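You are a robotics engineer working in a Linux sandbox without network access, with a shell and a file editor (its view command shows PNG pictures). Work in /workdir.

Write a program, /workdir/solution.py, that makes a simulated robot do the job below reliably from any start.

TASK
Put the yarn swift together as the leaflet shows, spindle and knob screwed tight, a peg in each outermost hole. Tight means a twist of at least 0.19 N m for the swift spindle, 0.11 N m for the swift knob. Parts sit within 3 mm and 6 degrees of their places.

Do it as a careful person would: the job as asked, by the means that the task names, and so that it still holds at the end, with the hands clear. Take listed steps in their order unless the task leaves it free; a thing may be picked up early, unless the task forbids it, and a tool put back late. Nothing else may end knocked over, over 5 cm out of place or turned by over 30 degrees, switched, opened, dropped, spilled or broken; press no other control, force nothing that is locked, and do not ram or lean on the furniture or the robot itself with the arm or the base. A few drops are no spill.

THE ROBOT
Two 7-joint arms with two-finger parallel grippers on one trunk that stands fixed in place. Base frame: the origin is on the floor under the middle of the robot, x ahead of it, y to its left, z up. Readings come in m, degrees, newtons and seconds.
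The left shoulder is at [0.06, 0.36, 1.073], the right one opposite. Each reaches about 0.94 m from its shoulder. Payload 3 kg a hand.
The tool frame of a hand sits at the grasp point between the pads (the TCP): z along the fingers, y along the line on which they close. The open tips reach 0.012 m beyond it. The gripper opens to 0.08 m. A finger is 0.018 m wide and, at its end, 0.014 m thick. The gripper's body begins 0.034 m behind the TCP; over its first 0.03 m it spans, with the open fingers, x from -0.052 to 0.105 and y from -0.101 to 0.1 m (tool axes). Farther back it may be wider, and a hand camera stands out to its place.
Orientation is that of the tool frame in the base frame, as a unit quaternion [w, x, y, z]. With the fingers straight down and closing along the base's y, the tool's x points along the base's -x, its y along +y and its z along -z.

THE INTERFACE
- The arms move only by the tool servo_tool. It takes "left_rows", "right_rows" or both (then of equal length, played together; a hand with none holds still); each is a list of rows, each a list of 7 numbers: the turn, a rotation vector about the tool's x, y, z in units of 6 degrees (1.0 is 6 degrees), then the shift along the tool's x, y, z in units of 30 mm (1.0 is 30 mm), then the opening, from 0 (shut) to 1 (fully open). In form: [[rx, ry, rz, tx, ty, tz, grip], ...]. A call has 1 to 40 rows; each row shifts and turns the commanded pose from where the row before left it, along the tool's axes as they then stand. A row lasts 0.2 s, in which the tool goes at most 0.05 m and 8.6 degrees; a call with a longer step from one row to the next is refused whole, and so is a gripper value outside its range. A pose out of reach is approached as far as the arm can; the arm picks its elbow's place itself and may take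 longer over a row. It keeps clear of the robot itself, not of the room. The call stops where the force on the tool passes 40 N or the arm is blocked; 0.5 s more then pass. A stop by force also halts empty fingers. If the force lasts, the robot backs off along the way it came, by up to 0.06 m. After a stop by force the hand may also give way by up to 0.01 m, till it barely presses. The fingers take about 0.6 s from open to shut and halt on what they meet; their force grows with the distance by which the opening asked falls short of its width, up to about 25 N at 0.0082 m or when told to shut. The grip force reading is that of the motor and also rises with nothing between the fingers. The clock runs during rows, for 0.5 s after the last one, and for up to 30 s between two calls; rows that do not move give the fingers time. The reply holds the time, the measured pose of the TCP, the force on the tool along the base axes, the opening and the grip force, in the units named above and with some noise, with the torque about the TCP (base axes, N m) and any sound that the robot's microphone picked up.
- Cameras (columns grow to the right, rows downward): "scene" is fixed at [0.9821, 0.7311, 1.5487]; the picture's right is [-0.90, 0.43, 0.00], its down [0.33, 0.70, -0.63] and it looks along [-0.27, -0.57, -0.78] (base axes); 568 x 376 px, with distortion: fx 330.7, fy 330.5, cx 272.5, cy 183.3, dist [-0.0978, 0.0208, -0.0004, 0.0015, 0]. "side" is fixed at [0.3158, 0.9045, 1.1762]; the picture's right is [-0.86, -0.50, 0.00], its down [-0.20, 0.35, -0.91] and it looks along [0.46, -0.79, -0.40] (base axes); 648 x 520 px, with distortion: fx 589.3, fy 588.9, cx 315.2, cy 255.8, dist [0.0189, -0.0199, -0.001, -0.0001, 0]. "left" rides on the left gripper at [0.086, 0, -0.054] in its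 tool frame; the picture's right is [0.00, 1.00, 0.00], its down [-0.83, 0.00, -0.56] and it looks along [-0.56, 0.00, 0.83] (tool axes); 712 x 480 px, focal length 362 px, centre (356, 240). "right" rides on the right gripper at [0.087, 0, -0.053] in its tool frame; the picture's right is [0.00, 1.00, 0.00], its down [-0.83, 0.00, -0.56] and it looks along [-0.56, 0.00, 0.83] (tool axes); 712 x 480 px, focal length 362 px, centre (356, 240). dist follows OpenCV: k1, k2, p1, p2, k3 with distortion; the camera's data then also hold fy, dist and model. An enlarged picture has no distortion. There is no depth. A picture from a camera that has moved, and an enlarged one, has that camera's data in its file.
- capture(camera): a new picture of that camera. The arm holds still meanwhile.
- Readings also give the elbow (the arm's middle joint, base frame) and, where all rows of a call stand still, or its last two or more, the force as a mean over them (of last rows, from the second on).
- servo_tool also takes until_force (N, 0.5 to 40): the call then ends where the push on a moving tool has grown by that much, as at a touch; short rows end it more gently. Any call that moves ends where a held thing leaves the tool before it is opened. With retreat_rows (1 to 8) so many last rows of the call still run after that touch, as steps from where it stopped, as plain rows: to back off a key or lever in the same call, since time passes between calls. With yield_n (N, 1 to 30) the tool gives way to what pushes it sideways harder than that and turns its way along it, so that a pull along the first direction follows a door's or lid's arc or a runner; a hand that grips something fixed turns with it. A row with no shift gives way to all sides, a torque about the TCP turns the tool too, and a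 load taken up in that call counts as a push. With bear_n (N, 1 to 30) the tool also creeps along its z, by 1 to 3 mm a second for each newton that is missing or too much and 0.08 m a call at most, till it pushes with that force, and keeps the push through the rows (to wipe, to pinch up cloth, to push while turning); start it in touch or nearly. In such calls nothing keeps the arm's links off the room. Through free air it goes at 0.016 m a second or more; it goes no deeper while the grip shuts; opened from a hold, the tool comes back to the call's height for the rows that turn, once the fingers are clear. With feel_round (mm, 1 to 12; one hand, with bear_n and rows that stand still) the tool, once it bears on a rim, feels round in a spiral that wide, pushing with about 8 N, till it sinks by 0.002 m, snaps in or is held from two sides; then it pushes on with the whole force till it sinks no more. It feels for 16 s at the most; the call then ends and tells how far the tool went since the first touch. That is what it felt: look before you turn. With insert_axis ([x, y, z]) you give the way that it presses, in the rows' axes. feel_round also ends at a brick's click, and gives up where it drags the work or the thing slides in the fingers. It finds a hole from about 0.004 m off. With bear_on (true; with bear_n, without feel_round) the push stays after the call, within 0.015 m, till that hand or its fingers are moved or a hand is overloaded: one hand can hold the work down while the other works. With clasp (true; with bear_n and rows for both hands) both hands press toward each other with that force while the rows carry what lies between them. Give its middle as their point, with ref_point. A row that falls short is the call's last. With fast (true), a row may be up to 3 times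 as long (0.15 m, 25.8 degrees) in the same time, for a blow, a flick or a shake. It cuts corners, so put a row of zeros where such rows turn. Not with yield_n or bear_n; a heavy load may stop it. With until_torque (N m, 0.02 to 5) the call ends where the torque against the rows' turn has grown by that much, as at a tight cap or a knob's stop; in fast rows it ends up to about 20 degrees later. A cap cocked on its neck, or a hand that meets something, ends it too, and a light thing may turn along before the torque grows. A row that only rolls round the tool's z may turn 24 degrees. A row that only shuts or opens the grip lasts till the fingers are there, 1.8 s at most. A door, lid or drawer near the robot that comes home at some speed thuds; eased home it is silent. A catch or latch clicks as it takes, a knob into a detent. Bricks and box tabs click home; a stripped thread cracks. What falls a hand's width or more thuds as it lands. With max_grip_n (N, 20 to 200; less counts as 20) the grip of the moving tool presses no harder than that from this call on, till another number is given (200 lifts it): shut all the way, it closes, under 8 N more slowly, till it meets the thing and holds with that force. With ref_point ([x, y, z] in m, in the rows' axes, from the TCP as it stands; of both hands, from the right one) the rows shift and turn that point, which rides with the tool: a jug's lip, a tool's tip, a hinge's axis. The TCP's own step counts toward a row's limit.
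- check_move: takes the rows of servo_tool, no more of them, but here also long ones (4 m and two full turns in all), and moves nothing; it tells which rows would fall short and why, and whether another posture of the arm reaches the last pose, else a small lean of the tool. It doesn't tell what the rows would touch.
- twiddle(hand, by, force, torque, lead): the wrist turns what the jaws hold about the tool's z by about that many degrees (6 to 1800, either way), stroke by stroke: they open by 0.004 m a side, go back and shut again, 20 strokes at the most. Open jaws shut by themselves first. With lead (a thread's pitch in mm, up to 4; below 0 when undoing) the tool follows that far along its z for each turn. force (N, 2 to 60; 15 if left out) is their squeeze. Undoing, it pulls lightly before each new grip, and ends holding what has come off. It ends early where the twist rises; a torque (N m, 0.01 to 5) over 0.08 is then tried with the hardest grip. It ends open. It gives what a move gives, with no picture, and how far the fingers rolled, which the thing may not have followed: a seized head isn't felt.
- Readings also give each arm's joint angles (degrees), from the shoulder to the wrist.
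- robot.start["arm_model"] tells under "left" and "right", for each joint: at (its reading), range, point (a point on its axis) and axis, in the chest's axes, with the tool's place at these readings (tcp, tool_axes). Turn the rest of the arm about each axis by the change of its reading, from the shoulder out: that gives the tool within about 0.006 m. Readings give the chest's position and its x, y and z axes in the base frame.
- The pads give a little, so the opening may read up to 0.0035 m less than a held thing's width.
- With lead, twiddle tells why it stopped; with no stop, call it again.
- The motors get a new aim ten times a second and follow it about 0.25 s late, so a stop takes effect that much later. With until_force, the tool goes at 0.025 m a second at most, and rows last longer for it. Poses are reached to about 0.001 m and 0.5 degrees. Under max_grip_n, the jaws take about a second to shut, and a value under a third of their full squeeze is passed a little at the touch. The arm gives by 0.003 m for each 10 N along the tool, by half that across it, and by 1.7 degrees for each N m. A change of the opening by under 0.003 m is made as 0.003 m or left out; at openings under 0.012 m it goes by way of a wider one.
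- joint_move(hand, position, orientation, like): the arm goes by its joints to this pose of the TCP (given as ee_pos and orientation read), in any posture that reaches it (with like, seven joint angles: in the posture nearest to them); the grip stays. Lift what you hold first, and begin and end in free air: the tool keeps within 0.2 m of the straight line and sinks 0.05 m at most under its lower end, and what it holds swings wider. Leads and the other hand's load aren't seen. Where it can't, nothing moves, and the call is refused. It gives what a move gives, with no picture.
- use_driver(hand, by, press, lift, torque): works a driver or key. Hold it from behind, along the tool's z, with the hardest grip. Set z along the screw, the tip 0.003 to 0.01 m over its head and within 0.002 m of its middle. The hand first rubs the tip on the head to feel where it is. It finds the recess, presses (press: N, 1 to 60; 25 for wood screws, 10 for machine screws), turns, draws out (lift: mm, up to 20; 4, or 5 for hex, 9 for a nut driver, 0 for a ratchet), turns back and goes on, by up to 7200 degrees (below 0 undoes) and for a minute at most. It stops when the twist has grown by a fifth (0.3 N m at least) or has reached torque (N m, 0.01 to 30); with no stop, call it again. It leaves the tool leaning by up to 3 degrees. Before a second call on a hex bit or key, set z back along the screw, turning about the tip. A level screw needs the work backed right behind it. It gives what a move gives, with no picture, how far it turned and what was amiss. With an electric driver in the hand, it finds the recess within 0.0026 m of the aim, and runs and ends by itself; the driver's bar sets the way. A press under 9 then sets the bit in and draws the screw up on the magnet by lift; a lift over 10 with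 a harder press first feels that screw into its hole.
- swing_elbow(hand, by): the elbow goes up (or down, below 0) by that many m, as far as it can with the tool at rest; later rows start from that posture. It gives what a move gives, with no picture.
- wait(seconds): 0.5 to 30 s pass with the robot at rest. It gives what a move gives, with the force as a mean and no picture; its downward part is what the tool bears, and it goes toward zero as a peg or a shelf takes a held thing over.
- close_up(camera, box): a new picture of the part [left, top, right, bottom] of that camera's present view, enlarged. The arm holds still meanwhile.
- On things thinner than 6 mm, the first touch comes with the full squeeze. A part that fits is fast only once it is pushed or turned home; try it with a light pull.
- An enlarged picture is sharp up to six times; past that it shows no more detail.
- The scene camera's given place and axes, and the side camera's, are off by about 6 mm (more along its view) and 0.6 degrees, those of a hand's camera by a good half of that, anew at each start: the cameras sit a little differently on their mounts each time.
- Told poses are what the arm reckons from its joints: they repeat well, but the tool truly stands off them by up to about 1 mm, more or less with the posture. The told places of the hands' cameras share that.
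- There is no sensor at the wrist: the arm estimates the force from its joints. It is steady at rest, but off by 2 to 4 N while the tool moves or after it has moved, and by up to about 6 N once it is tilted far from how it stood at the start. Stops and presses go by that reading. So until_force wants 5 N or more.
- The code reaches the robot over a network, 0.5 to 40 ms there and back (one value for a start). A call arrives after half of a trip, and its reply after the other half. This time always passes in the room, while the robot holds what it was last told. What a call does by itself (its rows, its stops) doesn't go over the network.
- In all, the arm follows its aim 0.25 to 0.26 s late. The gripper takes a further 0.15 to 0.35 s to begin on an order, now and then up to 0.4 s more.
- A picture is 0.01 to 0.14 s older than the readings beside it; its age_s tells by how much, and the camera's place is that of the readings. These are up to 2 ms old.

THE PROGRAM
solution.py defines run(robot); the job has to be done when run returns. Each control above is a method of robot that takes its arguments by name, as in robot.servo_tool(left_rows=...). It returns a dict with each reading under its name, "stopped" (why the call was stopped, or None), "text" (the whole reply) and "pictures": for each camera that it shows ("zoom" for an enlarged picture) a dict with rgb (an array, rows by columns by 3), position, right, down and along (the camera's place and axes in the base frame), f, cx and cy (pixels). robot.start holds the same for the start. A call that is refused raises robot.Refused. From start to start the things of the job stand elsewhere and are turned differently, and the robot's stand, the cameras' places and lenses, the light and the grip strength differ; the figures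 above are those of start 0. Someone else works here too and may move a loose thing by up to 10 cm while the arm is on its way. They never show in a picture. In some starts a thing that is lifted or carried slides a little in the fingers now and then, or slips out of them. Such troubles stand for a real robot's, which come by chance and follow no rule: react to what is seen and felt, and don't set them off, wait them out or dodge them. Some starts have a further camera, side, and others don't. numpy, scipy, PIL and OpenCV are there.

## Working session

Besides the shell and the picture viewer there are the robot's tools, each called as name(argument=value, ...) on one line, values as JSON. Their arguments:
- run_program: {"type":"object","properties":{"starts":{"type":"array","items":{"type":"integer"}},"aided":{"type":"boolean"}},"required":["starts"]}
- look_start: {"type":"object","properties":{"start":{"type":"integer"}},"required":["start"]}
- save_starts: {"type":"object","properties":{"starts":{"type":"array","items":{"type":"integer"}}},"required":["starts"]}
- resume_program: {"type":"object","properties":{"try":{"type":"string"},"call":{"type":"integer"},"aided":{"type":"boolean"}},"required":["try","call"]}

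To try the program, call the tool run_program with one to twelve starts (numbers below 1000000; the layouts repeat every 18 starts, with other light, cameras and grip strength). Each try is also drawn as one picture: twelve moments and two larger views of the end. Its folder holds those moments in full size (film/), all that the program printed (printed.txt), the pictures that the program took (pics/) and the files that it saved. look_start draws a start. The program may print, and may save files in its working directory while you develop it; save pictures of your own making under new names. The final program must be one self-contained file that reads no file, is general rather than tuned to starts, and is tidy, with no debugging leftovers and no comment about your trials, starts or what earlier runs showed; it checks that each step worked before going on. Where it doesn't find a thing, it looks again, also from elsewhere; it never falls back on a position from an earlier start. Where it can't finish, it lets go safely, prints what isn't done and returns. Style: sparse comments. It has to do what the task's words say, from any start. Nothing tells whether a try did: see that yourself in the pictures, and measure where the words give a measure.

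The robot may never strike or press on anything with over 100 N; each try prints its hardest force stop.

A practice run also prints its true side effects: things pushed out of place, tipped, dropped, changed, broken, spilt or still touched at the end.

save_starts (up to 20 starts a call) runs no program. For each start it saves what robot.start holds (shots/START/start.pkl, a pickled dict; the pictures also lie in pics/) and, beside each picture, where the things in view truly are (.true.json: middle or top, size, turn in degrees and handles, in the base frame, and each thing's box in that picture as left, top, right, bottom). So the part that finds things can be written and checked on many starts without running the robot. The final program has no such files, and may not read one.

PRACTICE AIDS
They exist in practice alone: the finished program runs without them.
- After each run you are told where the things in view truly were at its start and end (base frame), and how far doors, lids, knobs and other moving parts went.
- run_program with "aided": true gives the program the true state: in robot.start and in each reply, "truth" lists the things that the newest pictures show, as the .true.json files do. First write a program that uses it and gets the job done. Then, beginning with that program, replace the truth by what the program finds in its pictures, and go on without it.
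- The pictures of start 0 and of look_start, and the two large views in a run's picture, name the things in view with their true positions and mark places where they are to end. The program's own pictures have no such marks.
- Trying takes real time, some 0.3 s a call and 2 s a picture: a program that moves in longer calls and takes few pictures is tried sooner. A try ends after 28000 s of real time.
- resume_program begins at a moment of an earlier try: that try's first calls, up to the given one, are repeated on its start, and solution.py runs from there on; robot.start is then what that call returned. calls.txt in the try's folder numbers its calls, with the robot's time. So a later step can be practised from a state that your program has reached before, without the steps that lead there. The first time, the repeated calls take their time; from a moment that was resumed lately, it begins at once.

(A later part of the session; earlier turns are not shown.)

```bash
cd /workdir; ls; ls dev dev/src; wc -l dev/src/*; cat dev/build.sh; cat dev/src/a_geom.py
```

```text
__pycache__
dev
pics
runs
shots
solution.py
start0
view
dev:
build.sh
calib.py
ed.py
exp1.py
exp2.py
exp3.py
exp4.py
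kin.py
layouts.py
lib0.py
lim.py
logged.py
mates.py
off.py
replay.py
sheet.py
short.sh
src
src_025
src_027
src_028
src_028pre
stress.py
strokes.sh
t1.py
t10.py
t11.py
t12.py
t13.py
t14.py
t15.py
t16.py
t17.py
t18.py
t19.py
t2.py
t20.py
t21.py
t22.py
t23.py
t24.py
t25.py
t26.py
t27.py
t28.py
t29.py
t3.py
t30.py
t31.py
t32.py
t33.py
t34.py
t35.py
t36.py
t37.py
t38.py
t39.py
t4.py
t40.py
t41.py
t42.py
t43.py
t5.py
t6.py
t7.py
t8.py
t9.py
tr.sh
tr2.sh
wrap.py

dev/src:
a_geom.py
b_see.py
b_see2.py
c_arm.py
d_plan.py
e_scene.py
f_job.py
  267 dev/src/a_geom.py
  240 dev/src/b_see.py
  188 dev/src/b_see2.py
  157 dev/src/c_arm.py
   90 dev/src/d_plan.py
  239 dev/src/e_scene.py
  539 dev/src/f_job.py
 1720 total
cd /workdir; cat dev/src/[a-y]_*.py > solution.py
if [ "$1" != clean ]; then cat dev/wrap.py "$@" >> solution.py; fi
python3 -m py_compile solution.py
"""Assembles the table yarn swift: look, plan a grasp, place, check, and try again where needed."""
import itertools
from collections import Counter, namedtuple
from contextlib import contextmanager, suppress

import cv2
import numpy as np
from scipy.spatial.transform import Rotation

MM = 0.001
X, Y, Z = np.eye(3)
SIGNS = np.array(list(itertools.product((-1, 1), repeat=3)))
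TABLE, TOP = 0.72, 0.729  # heights of the table and of the board on it


class Trouble(Exception):
    """A step went wrong in a way that a new attempt may put right."""


# ---------------------------------------------------------------- poses

def pose(R=np.eye(3), p=(0, 0, 0)):
    T = np.eye(4)
    T[:3, :3], T[:3, 3] = R, p
    return T


def shift(x=0.0, y=0.0, z=0.0):
    return pose(p=(x, y, z))


def turn(axis, degrees):
    return pose(Rotation.from_rotvec(unit(axis) * np.radians(degrees)).as_matrix())


def twist(xi):
    return pose(Rotation.from_rotvec(xi[3:]).as_matrix(), xi[:3])


def about(point, T):
    return shift(*point) @ T @ shift(*-np.asarray(point))


def unit(v):
    v = np.asarray(v, float)
    return v / (np.linalg.norm(v, axis=-1, keepdims=True) + 1e-12)


def carry(T, points):
    return points @ T[:3, :3].T + T[:3, 3]


def heading(T):
    return np.degrees(np.arctan2(T[1, 0], T[0, 0]))


def lean(T):
    return np.degrees(np.arccos(np.clip(T[2, 2], -1, 1)))


def wrap(degrees, period=360):
    return (degrees + period / 2) % period - period / 2


def swing(a, b):
    """The shortest rotation that takes direction a to direction b."""
    axis = np.cross(a, b)
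    angle = np.degrees(np.arctan2(np.linalg.norm(axis), a @ b))
    return turn(axis if np.linalg.norm(axis) > 1e-9 else Y, angle)


def flat(x, y, z, degrees=0.0):
    return shift(x, y, z) @ turn(Z, degrees)


inv, norm = np.linalg.inv, np.linalg.norm
DOWN = turn(Y, 180)


# ---------------------------------------------------------------- shapes (given in mm)

def span(x0, x1, y0, y1, z0, z1):
    """A box as (pose of its middle, half sizes)."""
    lo, hi = np.array([x0, y0, z0]) * MM, np.array([x1, y1, z1]) * MM
    return shift(*(lo + hi) / 2), np.abs(hi - lo) / 2


def line(a, b):
    a, b = np.array(a) * MM, np.array(b) * MM
    n = max(2, int(norm(b - a) / MM))
    t = (np.arange(n)[:, None] + 0.5) / n
    return a + t * (b - a), np.tile((b - a) / n, (n, 1))


def circle(x, z, r, y=0):
    n = max(40, int(6.3 * r))
    a = np.arange(n) * 2 * np.pi / n
    c, s = np.cos(a), np.sin(a)
    return (np.column_stack([x + r * c, y + r * s, z + 0 * a]) * MM,
            np.column_stack([-s, c, 0 * a]) * (2 * np.pi * r * MM / n))


def prism(outline, y0, y1):
    """The edges of an x-z outline drawn out along y."""
    edges = []
    for (xa, za), (xb, zb) in zip(outline, outline[1:] + outline[:1]):
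        edges += [line((xa, y, za), (xb, y, zb)) for y in (y0, y1)]
        edges.append(line((xa, y0, za), (xa, y1, za)))
    return edges


class Shape:
    """Boxes and a turned profile, with the edges that a camera can see of them.

    The profile runs upward as (radius, height, sides); sunk lowers what hides, so that bevels stay in view."""

    def __init__(self, boxes=(), edges=(), profile=(), creases=True, sunk=0, rounding=0):
        self.profile, self.creases = np.array(profile, float).reshape(-1, 3) * [MM, MM, 1], creases
        self.sunk, self.rounding = sunk * MM, rounding * MM
        self.boxes, self.bulk = list(boxes), list(boxes)
        self.points, self.steps = (np.vstack([e[i] for e in edges] + [np.zeros((0, 3))]) for i in (0, 1))
        for (r0, z0, _), (r1, z1, _) in zip(profile, profile[1:]):
            r = max(r0, r1)
            if z1 - z0 > 2.5 and r > 11:
                T, half = span(-r, r, -0.42 * r, 0.42 * r, z0, z1)
                self.bulk += [(turn(Z, a) @ T, half) for a in (0, 45, 90, 135)]
            elif z1 - z0 > 2.5:
                self.bulk.append(span(-r, r, -r, r, z0, z1))
        self.corners = np.vstack([carry(T, SIGNS * half) for T, half in self.bulk])
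        if len(profile):
            a = np.arange(0, 2 * np.pi, np.pi / 6)
            self.corners = np.vstack([np.column_stack([r * np.cos(a), r * np.sin(a), z + 0 * a]) for r, z, _ in self.profile])

    def edges(self, eye):
        if len(self.profile) == 0:
            side = np.sign(self.points) * (np.abs(self.points) > self.corners.max(0) - 1e-6)
            side *= np.abs(side).sum(1, keepdims=True) == 2
            limb = unit(np.cross(self.steps, eye - self.points))
            facing = (limb * side).sum(1, keepdims=True)
            outward = np.where(np.abs(facing) > 1, limb * np.sign(facing), unit(side))
            return self.points + self.rounding * (outward - side), self.steps
        r, z, sides = self.profile.T[..., None]
        a = np.arange(48) * np.pi / 24
        r = r * np.cos(np.pi / sides) / np.cos((a + np.pi / sides) % (2 * np.pi / sides) - np.pi / sides)
        mesh = np.stack([r * np.cos(a), r * np.sin(a), z + 0 * a], -1)
        ahead = np.roll(mesh, -1, 1)
        normals = np.cross(ahead[:-1] - mesh[1:], ahead[1:] - mesh[:-1])
        facing = (normals * (eye - mesh[:-1])).sum(-1) > 0
        rim = facing[:-1] | facing[1:] if self.creases else facing[:-1] ^ facing[1:]
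        limb = (facing ^ np.roll(facing, 1, 1)) & (np.diff(z, axis=0) > 0)
        start, end = np.vstack([mesh[1:-1][rim], mesh[:-1][limb]]), np.vstack([ahead[1:-1][rim], mesh[1:][limb]])
        count = np.ceil(norm(end - start, axis=1) / (0.6 * MM)).astype(int)
        steps = np.repeat((end - start) / count[:, None], count, 0)
        place = np.arange(count.sum()) - np.repeat(np.cumsum(count) - count, count) + 0.5
        return np.vstack([self.points, np.repeat(start, count, 0) + steps * place[:, None]]), np.vstack([self.steps, steps])

    def hides(self, points, eye, skin):
        """Which of the points (in the shape's axes) it hides from the eye, when grown by skin."""
        ray = eye - points
        ray = np.where(np.abs(ray) < 1e-9, 1e-9, ray)
        hidden = np.zeros(len(points), bool)
        for T, half in self.boxes:
            half = half + skin - 0.3 * self.rounding
            lo, hi = T[:3, 3] - half, T[:3, 3] + half - self.sunk * Z
            a, b = (lo - points) / ray, (hi - points) / ray
            hidden |= np.maximum(np.minimum(a, b).max(1), 0) < np.minimum(np.maximum(a, b).min(1), 1)
        square, cross = (ray[:, :2] ** 2).sum(1), (ray[:, :2] * points[:, :2]).sum(1)
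        for (r0, z0, sides), (r1, z1, _) in zip(self.profile, self.profile[1:]):
            if z1 - z0 > 2 * MM:
                r = min(r0, r1) * np.cos(np.pi / sides) + skin
                room = cross ** 2 - square * ((points[:, :2] ** 2).sum(1) - r ** 2)
                root = np.sqrt(np.maximum(room, 0))
                a, b = (z0 - skin - points[:, 2]) / ray[:, 2], (z1 + skin - points[:, 2]) / ray[:, 2]
                enter = np.maximum(np.maximum((-cross - root) / square, np.minimum(a, b)), 0)
                hidden |= (room > 0) & (enter < np.minimum(np.minimum((root - cross) / square, np.maximum(a, b)), 1))
        return hidden


def bar(length, width, height, up, circles, sunk=0):
    """A bar with a halving notch in its middle, opening up (1) or down (-1)."""
    l, w, h, n, floor = length / 2, width / 2, up * height / 2, width / 2 + 0.4, -0.4 * up
    outline = [(-l, -h), (l, -h), (l, h), (n + 1.1, h), (n, floor), (-n, floor), (-n - 1.1, h), (-l, h)]
    boxes = [span(-l, l, -w, w, -h, floor), span(-l, -n - 1, -w, w, -h, h), span(n + 1, l, -w, w, -h, h)]
    return Shape(boxes, prism(outline, -w, w) + [circle(*c) for c in circles], sunk=sunk, rounding=0.9)


def slab(length, width, z0, z1):
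    l, w = length / 2, width / 2
    return Shape([span(-l, l, -w, w, z0, z1)], prism([(-l, z0), (l, z0), (l, z1), (-l, z1)], -w, w))


def turned(*points, faceted=(), **options):
    """A turned shape from (radius, height) pairs; those radii that are in faceted have twelve sides."""
    points = [(0, points[0][1]), *points, (0, points[-1][1])]
    return Shape(profile=[(r, z, 12 if r in faceted else 48) for r, z in points], **options)


PEG_HOLES = [(s * x, z, r) for s in (-1, 1) for x in (90, 125, 160) for z, r in ((9, 6.3), (8, 5.3))]
SHAPES = {
    'base': bar(260, 40, 22, 1, [(0, -0.4, 5.9), (0, -0.4, 3.1)]),
    'foot': bar(260, 40, 22, -1, [(0, 11, 4.1)]),
    'lower arm': bar(360, 32, 18, 1, PEG_HOLES + [(0, -0.4, 4.6)], 0.8),
    'upper arm': bar(360, 32, 18, -1, PEG_HOLES + [(0, 9, 4.6)], 0.8),
    'spindle': turned((2, -38.4), (3, -37.3), (3, -21.9), (13, -20.9), (13, -8.9), (3.95, -7.9), (3.95, 30.2), (3, 31.3),
                      (3, 36.75), (2, 38.3), faceted=(13,)),
    'ring': turned((18, -10), (18, 10), edges=[circle(0, z, 4.5) for z in (-10, 10)]),
    'knob': turned((10, -11), (15, -7), (15, 6), (10, 11), faceted=(10, 15)),
    'peg': turned((4, -45), (5, -44), (5, -31.7), (7, -31.7), (7, 29.1), (9.92, 35.2), (9.92, 40.2), (6.2, 45), creases=False),
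    'board': slab(390, 740, -9, 0),
    'rack': slab(300, 40, 0, 12),
    'pads': Shape([span(0, 0, 0, 0, 99, 99)], [line(np.multiply(a, (1, s, 1)), np.multiply(b, (1, s, 1))) for s in (-1, 1) for a, b in (
        ((8, 42, 10.15), (8, 52, 10.15)), ((8.8, 41, -5.5), (8.8, 48, -5.5)), ((-8.8, 41, -5.5), (-8.8, 46, -5.5)),
        ((-8.8, 40, -5), (-8.8, 40, 0)), ((8.8, 49.25, -5), (8.8, 49.25, 7)), ((8.8, 54.2, -5), (8.8, 54.2, 7)))]),
}


def along_bar(length, y, z):
    return np.array([(s * x, k * y, z) for s in (-1, 1) for k in (-1, 1) for x in range(30, length // 2, 10)]) * MM


COLOURS = {  # each kind's colour, and points that show it
    'base': ('walnut', along_bar(260, 10, 8)), 'foot': ('walnut', along_bar(260, 10, 8)),
    'lower arm': ('beech', along_bar(360, 10, 8)), 'upper arm': ('beech', along_bar(360, 10, 8)),
    'ring': ('walnut', circle(0, 5, 11)[0][::4]), 'knob': ('red', circle(0, 4, 7)[0][::4]),
    'spindle': ('brass', circle(0, -14.9, 9)[0][::4]), 'peg': ('teal', line((0, 0, -28), (0, 0, 42))[0][::4]),
}
BARS = ('base', 'foot', 'lower arm', 'upper arm')
TWINS = {'base': 'foot', 'foot': 'base', 'lower arm': 'upper arm', 'upper arm': 'lower arm'}
COLLAR = np.array([0, 0, -14.9]) * MM


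class Part:
    def __init__(self, kind, T=None):
        self.kind, self.shape, self.T = kind, SHAPES[kind], T
        self.lay = T  # where it last lay

    @property
    def p(self):
        return self.T[:3, 3]


def put(parts, poses):
    for part, T in zip(parts, poses):
        part.T = T


def fingers(opening):
    w, boxes = opening / MM / 2, []
    for s in (-1, 1):
        boxes += [span(-9, 9, s * w, s * (w + 14), -6, 12), span(-10, 10, s * w, s * (w + 20), -18, -6),
                  span(-10.5, 10.5, s * w, s * (w + 27), -34, -18)]
    return boxes


CAMERA = np.array([0.086, 0, -0.054])
PALM = [span(-19, 19, -102, 102, -46, -32), span(-22, 22, -103, 103, -66, -46), span(-28, 28, -103, 103, -105, -66),
        span(-54, -28, -20, 20, -90, -48), (shift(0.093, 0, -0.064) @ turn(Y, -34), np.full(3, 0.013)),
        (shift(0.058, 0, -0.082) @ turn(Y, -25), np.array([0.032, 0.007, 0.006])), span(-48, 48, -48, 48, -250, -100)]
SIGHT = [(shift(0.047, 0, -0.06) @ turn(Y, -38), np.array([0.008, 0.012, 0.05]))]  # from a hovering camera to the grasp


def placed(boxes, T):
    return [(T @ B, half) for B, half in boxes]


def bulk(parts):
    return [box for part in parts if part.T is not None for box in placed(part.shape.bulk, part.T)]
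```

```bash
cd /workdir; cat dev/src/c_arm.py dev/src/d_plan.py
```

```text
# ---------------------------------------------------------------- the arms

class Arm:
    def __init__(self, robot, side):
        self.robot, self.side = robot, side
        self.load = self.held = self.grasp = self.taken = None
        self.lens, self.white = np.eye(4), np.ones(3)
        self.shunned = []  # tool poses with which the present step has failed
        start, model = robot.start, robot.start['arm_model'][side]
        chest = pose(np.array(start['chest axes']).T, start['chest position'])
        self.at, self.limits = np.radians(model['at']), np.radians(model['range'])
        self.pivots, self.axes = carry(chest, np.array(model['point'])), unit(np.array(model['axis']) @ chest[:3, :3].T)
        self.tcp = chest @ pose(np.array(model['tool_axes']).T, model['tcp'])
        self.sign = 1 if side == 'left' else -1
        self.rest = flat(0.47, self.sign * 0.44, TOP + 0.3) @ DOWN
        self.read(start)
        self.mount = inv(self.T) @ camera_pose(start['pictures'][side])
        self.grip = min(1.0, self.opening / 0.08)

    def read(self, reply):
        w, x, y, z = reply[self.side + '_orientation']
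        self.T = pose(Rotation.from_quat([x, y, z, w]).as_matrix(), reply[self.side + '_ee_pos'])
        self.opening, self.torque = reply[self.side + '_grip_width'], reply[self.side + '_moment'][2]
        if self.load:
            part, self.load.T = self.load, self.T @ self.held
            if self.opening < self.grasp.width - 4.5 * MM:
                part.T, self.load = part.lay, None
                raise Trouble(f'the {part.kind} slipped out of the fingers')
        return reply

    def mid_roll(self, T):
        """The roll about the vertical in the middle of the wrist's travel, at this place (degrees)."""
        out = T[:3, 3] - 0.2 * T[:3, 2] - self.pivots[0]
        return np.degrees(self.sign * self.limits[6].mean() + np.arctan2(out[1], out[0]))

    def angles(self, T):
        """Roll about the vertical, within the wrist's travel, and the lean of the fingers (degrees)."""
        tilt, middle = swing(-Z, T[:3, 2]), self.mid_roll(T)
        roll = middle + wrap(heading(inv(tilt) @ T @ DOWN) - middle)
        return np.r_[roll, Rotation.from_matrix(tilt[:3, :3]).as_rotvec(degrees=True)[:2]]

    def strain(self, poses):
        """How hard each tool pose is on the arm: 0 when easy, infinite when out of reach."""
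        poses = np.asarray(poses).reshape(-1, 4, 4)
        n, strain = len(poses), np.full(len(poses), np.inf)
        out = poses[:, :3, 3] - 0.21 * poses[:, :3, 2] - self.pivots[0]
        near = norm(out, axis=1) < 0.81
        if not near.any():
            return strain
        poses, out, n = poses[near], out[near], near.sum()
        azimuth = np.arctan2(out[:, 1], out[:, 0])
        x = poses[:, :3, 0] - (poses[:, 2, 0] / (poses[:, 2, 2] - 1.001))[:, None] * (poses[:, :3, 2] - Z)
        middle = self.limits[6].mean()
        easy = np.tile(np.radians([0.0, 30, 0, 100, 0, 50, 0]), (n, 1))
        easy[:, 0] = -self.sign * azimuth
        easy[:, 6] = middle + wrap(self.sign * (np.arctan2(-x[:, 1], -x[:, 0]) - azimuth) - middle, 2 * np.pi)
        lo, hi = self.limits[:, 0] + np.radians([5, 5, 5, 24, 5, 7, 5]), self.limits[:, 1] - np.radians(5)
        q = np.clip(easy, lo, hi)
        skews = np.cross(np.eye(3), self.axes[:, None])
        for i in range(22):
            R, t, J = np.tile(np.eye(3), (n, 1, 1)), np.zeros((n, 3)), np.zeros((n, 6, 7))
            for j, (K, pivot, axis) in enumerate(zip(skews, self.pivots, self.axes)):
                J[:, :3, j], J[:, 3:, j] = R @ pivot + t, R @ axis
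                a = (q[:, j] - self.at[j])[:, None, None]
                R = R @ (np.eye(3) + np.sin(a) * K + (1 - np.cos(a)) * (K @ K))
                t = J[:, :3, j] - R @ pivot
            p = R @ self.tcp[:3, 3] + t
            J[:, :3] = np.cross(J[:, 3:], p[:, :, None] - J[:, :3], axis=1)
            J[:, 3:] *= 0.25
            miss = Rotation.from_matrix(poses[:, :3, :3] @ (R @ self.tcp[:3, :3]).transpose(0, 2, 1)).as_rotvec()
            miss = np.hstack([poses[:, :3, 3] - p, 0.25 * miss])
            pull = 0.2 * (easy - q) * [1, 1, 1, 0, 1, 1, 0] * (i < 14)
            free = miss[..., None] - J @ pull[..., None]
            step = (J.transpose(0, 2, 1) @ np.linalg.solve(J @ J.transpose(0, 2, 1) + 3e-4 * np.eye(6), free))[..., 0]
            q = np.clip(q + np.clip(step + pull, -0.4, 0.4), lo, hi)
        slack = np.degrees(np.minimum(q - lo, hi - q))
        cost = 3 * (np.maximum(0, 1 - slack / [20, 20, 20, 30, 20, 20, 15]) ** 2 + np.maximum(0, 1 - slack / 4) ** 2).sum(1)
        strain[near] = np.where(norm(miss, axis=1) < MM, cost, np.inf)
        return strain

    def path(self, a, b, stride=0.04, degrees=8.0):
        """Poses from a to b on a straight line, rolling the way that the wrist can."""
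        first, last = self.angles(a), self.angles(b)
        if Rotation.from_matrix((inv(a) @ b)[:3, :3]).magnitude() < 0.4:
            last[0] = first[0] + wrap(last[0] - first[0])
        change = last - first
        n = int(max(1, np.ceil(norm(b[:3, 3] - a[:3, 3]) / stride), np.ceil((abs(change[0]) + norm(change[1:])) / degrees)))
        poses = []
        for t in np.arange(1, n + 1) / n:
            roll, *tilt = first + t * change
            place = a[:3, 3] + t * (b[:3, 3] - a[:3, 3])
            poses.append(twist(np.r_[place, np.radians(tilt), 0]) @ turn(Z, roll) @ DOWN)
        return poses

    def row(self, step=np.eye(4)):
        rotation = Rotation.from_matrix(step[:3, :3]).as_rotvec(degrees=True)
        return [float(v) for v in (*rotation / 6, *step[:3, 3] / 0.03, self.grip)]

    def play(self, rows, **options):
        """Plays the rows and returns why they stopped, if they did."""
        for i in range(0, len(rows), 40):
            stopped = self.read(self.robot.servo_tool(**{self.side + '_rows': rows[i:i + 40]}, **options))['stopped']
            if stopped:
                return stopped
        return None

    def follow(self, poses, rest=0, **options):
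        steps = [inv(a) @ b for a, b in zip([self.T] + poses, poses)]
        return self.play([self.row(step) for step in steps] + [self.row()] * rest, **options)

    def go(self, goal, stride=0.04, degrees=8.0, rest=0, **options):
        return self.follow(self.path(self.T, goal, stride, degrees), rest, **options)

    def off(self, goal):
        """Distance to a pose, with a degree counted as a millimetre."""
        return max(norm(goal[:3, 3] - self.T[:3, 3]),
                   np.degrees(Rotation.from_matrix((inv(goal) @ self.T)[:3, :3]).magnitude()) * MM)

    def settle(self, goal, within=0.6 * MM):
        for _ in range(3):
            if self.off(goal) < within or self.go(goal, 0.02, rest=1):
                break

    def rise(self, height):
        return self.go(shift(z=height) @ self.T, 0.015)

    def roll(self, degrees):
        n = int(abs(degrees) / 20) + 1
        self.play([self.row(turn(Z, -degrees / n))] * n)

    def jaws(self, opening):
        self.grip = float(np.clip(opening / 0.08, 0, 1))
        self.play([self.row()] * 2)

    def clamp(self, width):
        self.jaws(0)
        if not -3.5 * MM < self.opening - width < 1.5 * MM:
            raise Trouble('the fingers did not close on the part')

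    def release(self, opening):
        self.load = None
        self.jaws(opening)

    def look(self, *details):
        """A picture, followed by an enlargement for each set of points."""
        self.play([self.row()])
        views = [View(self.robot.capture(camera=self.side)['pictures'][self.side], self)]
        for points in details:
            pixels, size = views[0].project(points)[0], views[0].size
            lo, hi = np.clip(pixels.min(0) - 20, 0, size), np.clip(pixels.max(0) + 20, 0, size)
            half = size * np.clip(((hi - lo) / size).max(), 0.25, 0.6) / 2
            middle = np.clip((lo + hi) / 2, half, size - half)
            box = [int(v) for v in (*middle - half, *middle + half)]
            views.append(View(self.robot.close_up(camera=self.side, box=box)['pictures']['zoom'], self))
        return views


# ---------------------------------------------------------------- choosing grips

LIFT = 0.055  # how high the hand hovers


def gaps(poses, boxes, obstacles, far=0.03):
    """For each pose, the least room between boxes that ride on it and the obstacles (up to far)."""
    (A, a), (B, b) = ([np.array(column) for column in zip(*group)] for group in (boxes, obstacles))
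    room, back = np.full(len(poses), far), inv(B)
    for first in range(0, len(poses), 200):
        A_ = poses[first:first + 200, None] @ A
        t = np.tensordot(A_[..., 3], back[:, :3], (2, 2))
        n, i, j = np.nonzero(norm(np.maximum(np.abs(t) - b, 0), axis=-1) < far + norm(a, axis=1)[:, None])
        R = (back[j, :3, :3] @ A_[n, i, :3, :3]).transpose(0, 2, 1)
        crossed = unit(np.cross(np.eye(3)[:, None, None], R)).transpose(1, 0, 2, 3).reshape(-1, 9, 3)
        axes = np.concatenate([np.broadcast_to(np.eye(3), R.shape), R, crossed], 1)
        clear = np.abs(axes @ t[n, i, j, :, None]) - np.abs(axes) @ b[j, :, None]
        clear -= np.abs(axes @ R.transpose(0, 2, 1)) @ a[i, :, None]
        np.minimum.at(room, first + n, clear.max((1, 2)))
    return room


def lowest(poses, boxes):
    corners = np.vstack([carry(T, SIGNS * half) for T, half in boxes])
    return (poses[:, 2, :3] @ corners.T).min(1) + poses[:, 2, 3]


def apart(poses, T):
    """About how far each pose is turned from T, in radians."""
    return np.sqrt(np.abs(3 - (poses[:, :3, :3] * T[:3, :3]).sum((1, 2))))


class Grip:
    """The tool's pose in a part's axes: at x and z (mm), tilted about the closing line and drawn back."""

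    def __init__(self, width, x, z, tilt, back=0, gape=12, roll=0):
        self.width, self.open, self.tilt = width * MM, (width + gape) * MM, tilt
        self.T = shift(x * MM, 0, z * MM) @ turn(Y, tilt) @ DOWN @ shift(z=-back * MM) @ turn(Z, roll)
        self.cost = (x / 55) ** 2 + back / 4 + (tilt / 40) ** 2 * (abs(tilt) < 80) + (12 - gape) / 2

    def blindness(self):
        """What it costs that the camera sees the middle of a bar at a low angle, or not at all."""
        (x, _, z), eye = inv(self.T)[:3, 3] - CAMERA, carry(self.T, CAMERA)
        elevation = np.degrees(np.arctan2(eye[2] - 0.01, abs(eye[0])))
        shown = 8 < np.degrees(np.arctan2(-x, z + 0.015)) < 60 and elevation > 20
        return (max(0, 50 - elevation) / 12) ** 2 if shown else np.inf


def bar_grips(kind, width):
    grips = [Grip(width, s * x, 5.5, tilt, back) for s in (-1, 1) for x in (36, 50, 70, 90, 110)
             for tilt in (-34, -25, -12, 0, 12, 25, 34) for back in (0, 2)]
    room = gaps(np.array([grip.T for grip in grips]), PALM, SHAPES[kind].bulk)
    return [grip for grip, r in zip(grips, room) if r > 3 * MM]


TILTS = (0, -12, 12, -25, 25, -45, 45)
SHAFT, COLLAR_GRIP = Grip(8, 0, 13, 0), Grip(26, 0, -5.3, 38, 2)
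GRIPS = {
    **{kind: bar_grips(kind, width) for kind, width in zip(BARS, (40, 40, 32, 32))},
    'ring': [Grip(36, 0, z, tilt, 1) for tilt in TILTS for z in (6, 2)],
    'knob': [Grip(29.7, 0, 3.5, tilt, back) for tilt in TILTS[:5] for back in (1, 4)]
    + [Grip(29.7, s * 3.5, 5.5 * np.sign(90 - tilt), s * tilt, 4.5) for s in (-1, 1) for tilt in (35, 55, 90, 125, 145)],
    'peg': [Grip(14, 0, 20, tilt) for tilt in TILTS[:5]]
    + [Grip(14, 0, z, s * tilt, back, gape) for s in (-1, 1)
       for z, tilt, back in ((14, 54, 10), (-8, 54, 11), (14, 72, 7.5), (14, 90, 7), (-15, 90, 7), (14, 105, 7.5), (14, 120, 10))
       for gape in (12, 7)],
    'spindle': [SHAFT] + [Grip(26, 0, -14.9, s * tilt, 2, gape) for s in (-1, 1) for tilt in (80, 102, 112, 125)
                          for gape in (12, 7)]
    + [Grip(8, 0, z, s * 102, back, 7) for s in (-1, 1) for z, back in ((4, 4.5), (12, 6), (20, 8))]
    + [Grip(13.3, 0, -14.9, 90, 17, 8, roll) for roll in (-90, 90)],
}


def alike(kind, T):
    """The poses that are the same to the part as this one."""
    if kind in BARS:
        return np.array([T, T @ turn(Z, 180)])
    if kind == 'peg hole':  # with the camera looking across the arm, an error in depth only turns the rotor
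        return np.array([T @ turn(Z, s * a) for s in (-1, 1) for a in (70, 90, 110)])
    axis, frames = T[:3, 2], []
    for up in (axis, -axis)[:1 + (kind == 'ring')]:
        tilt = np.degrees(np.arccos(np.clip(up[2], -1, 1)))
        upright = flat(*T[:3, 3], np.degrees(np.arctan2(up[1], up[0]))) @ turn(Y, tilt) if tilt > 7 else shift(*T[:3, 3])
        frames += [upright @ turn(Z, a) for a in range(0, 360, 15)]
    return np.array(frames)


Move = namedtuple('Move', 'cost arm grip pick place seat')
```

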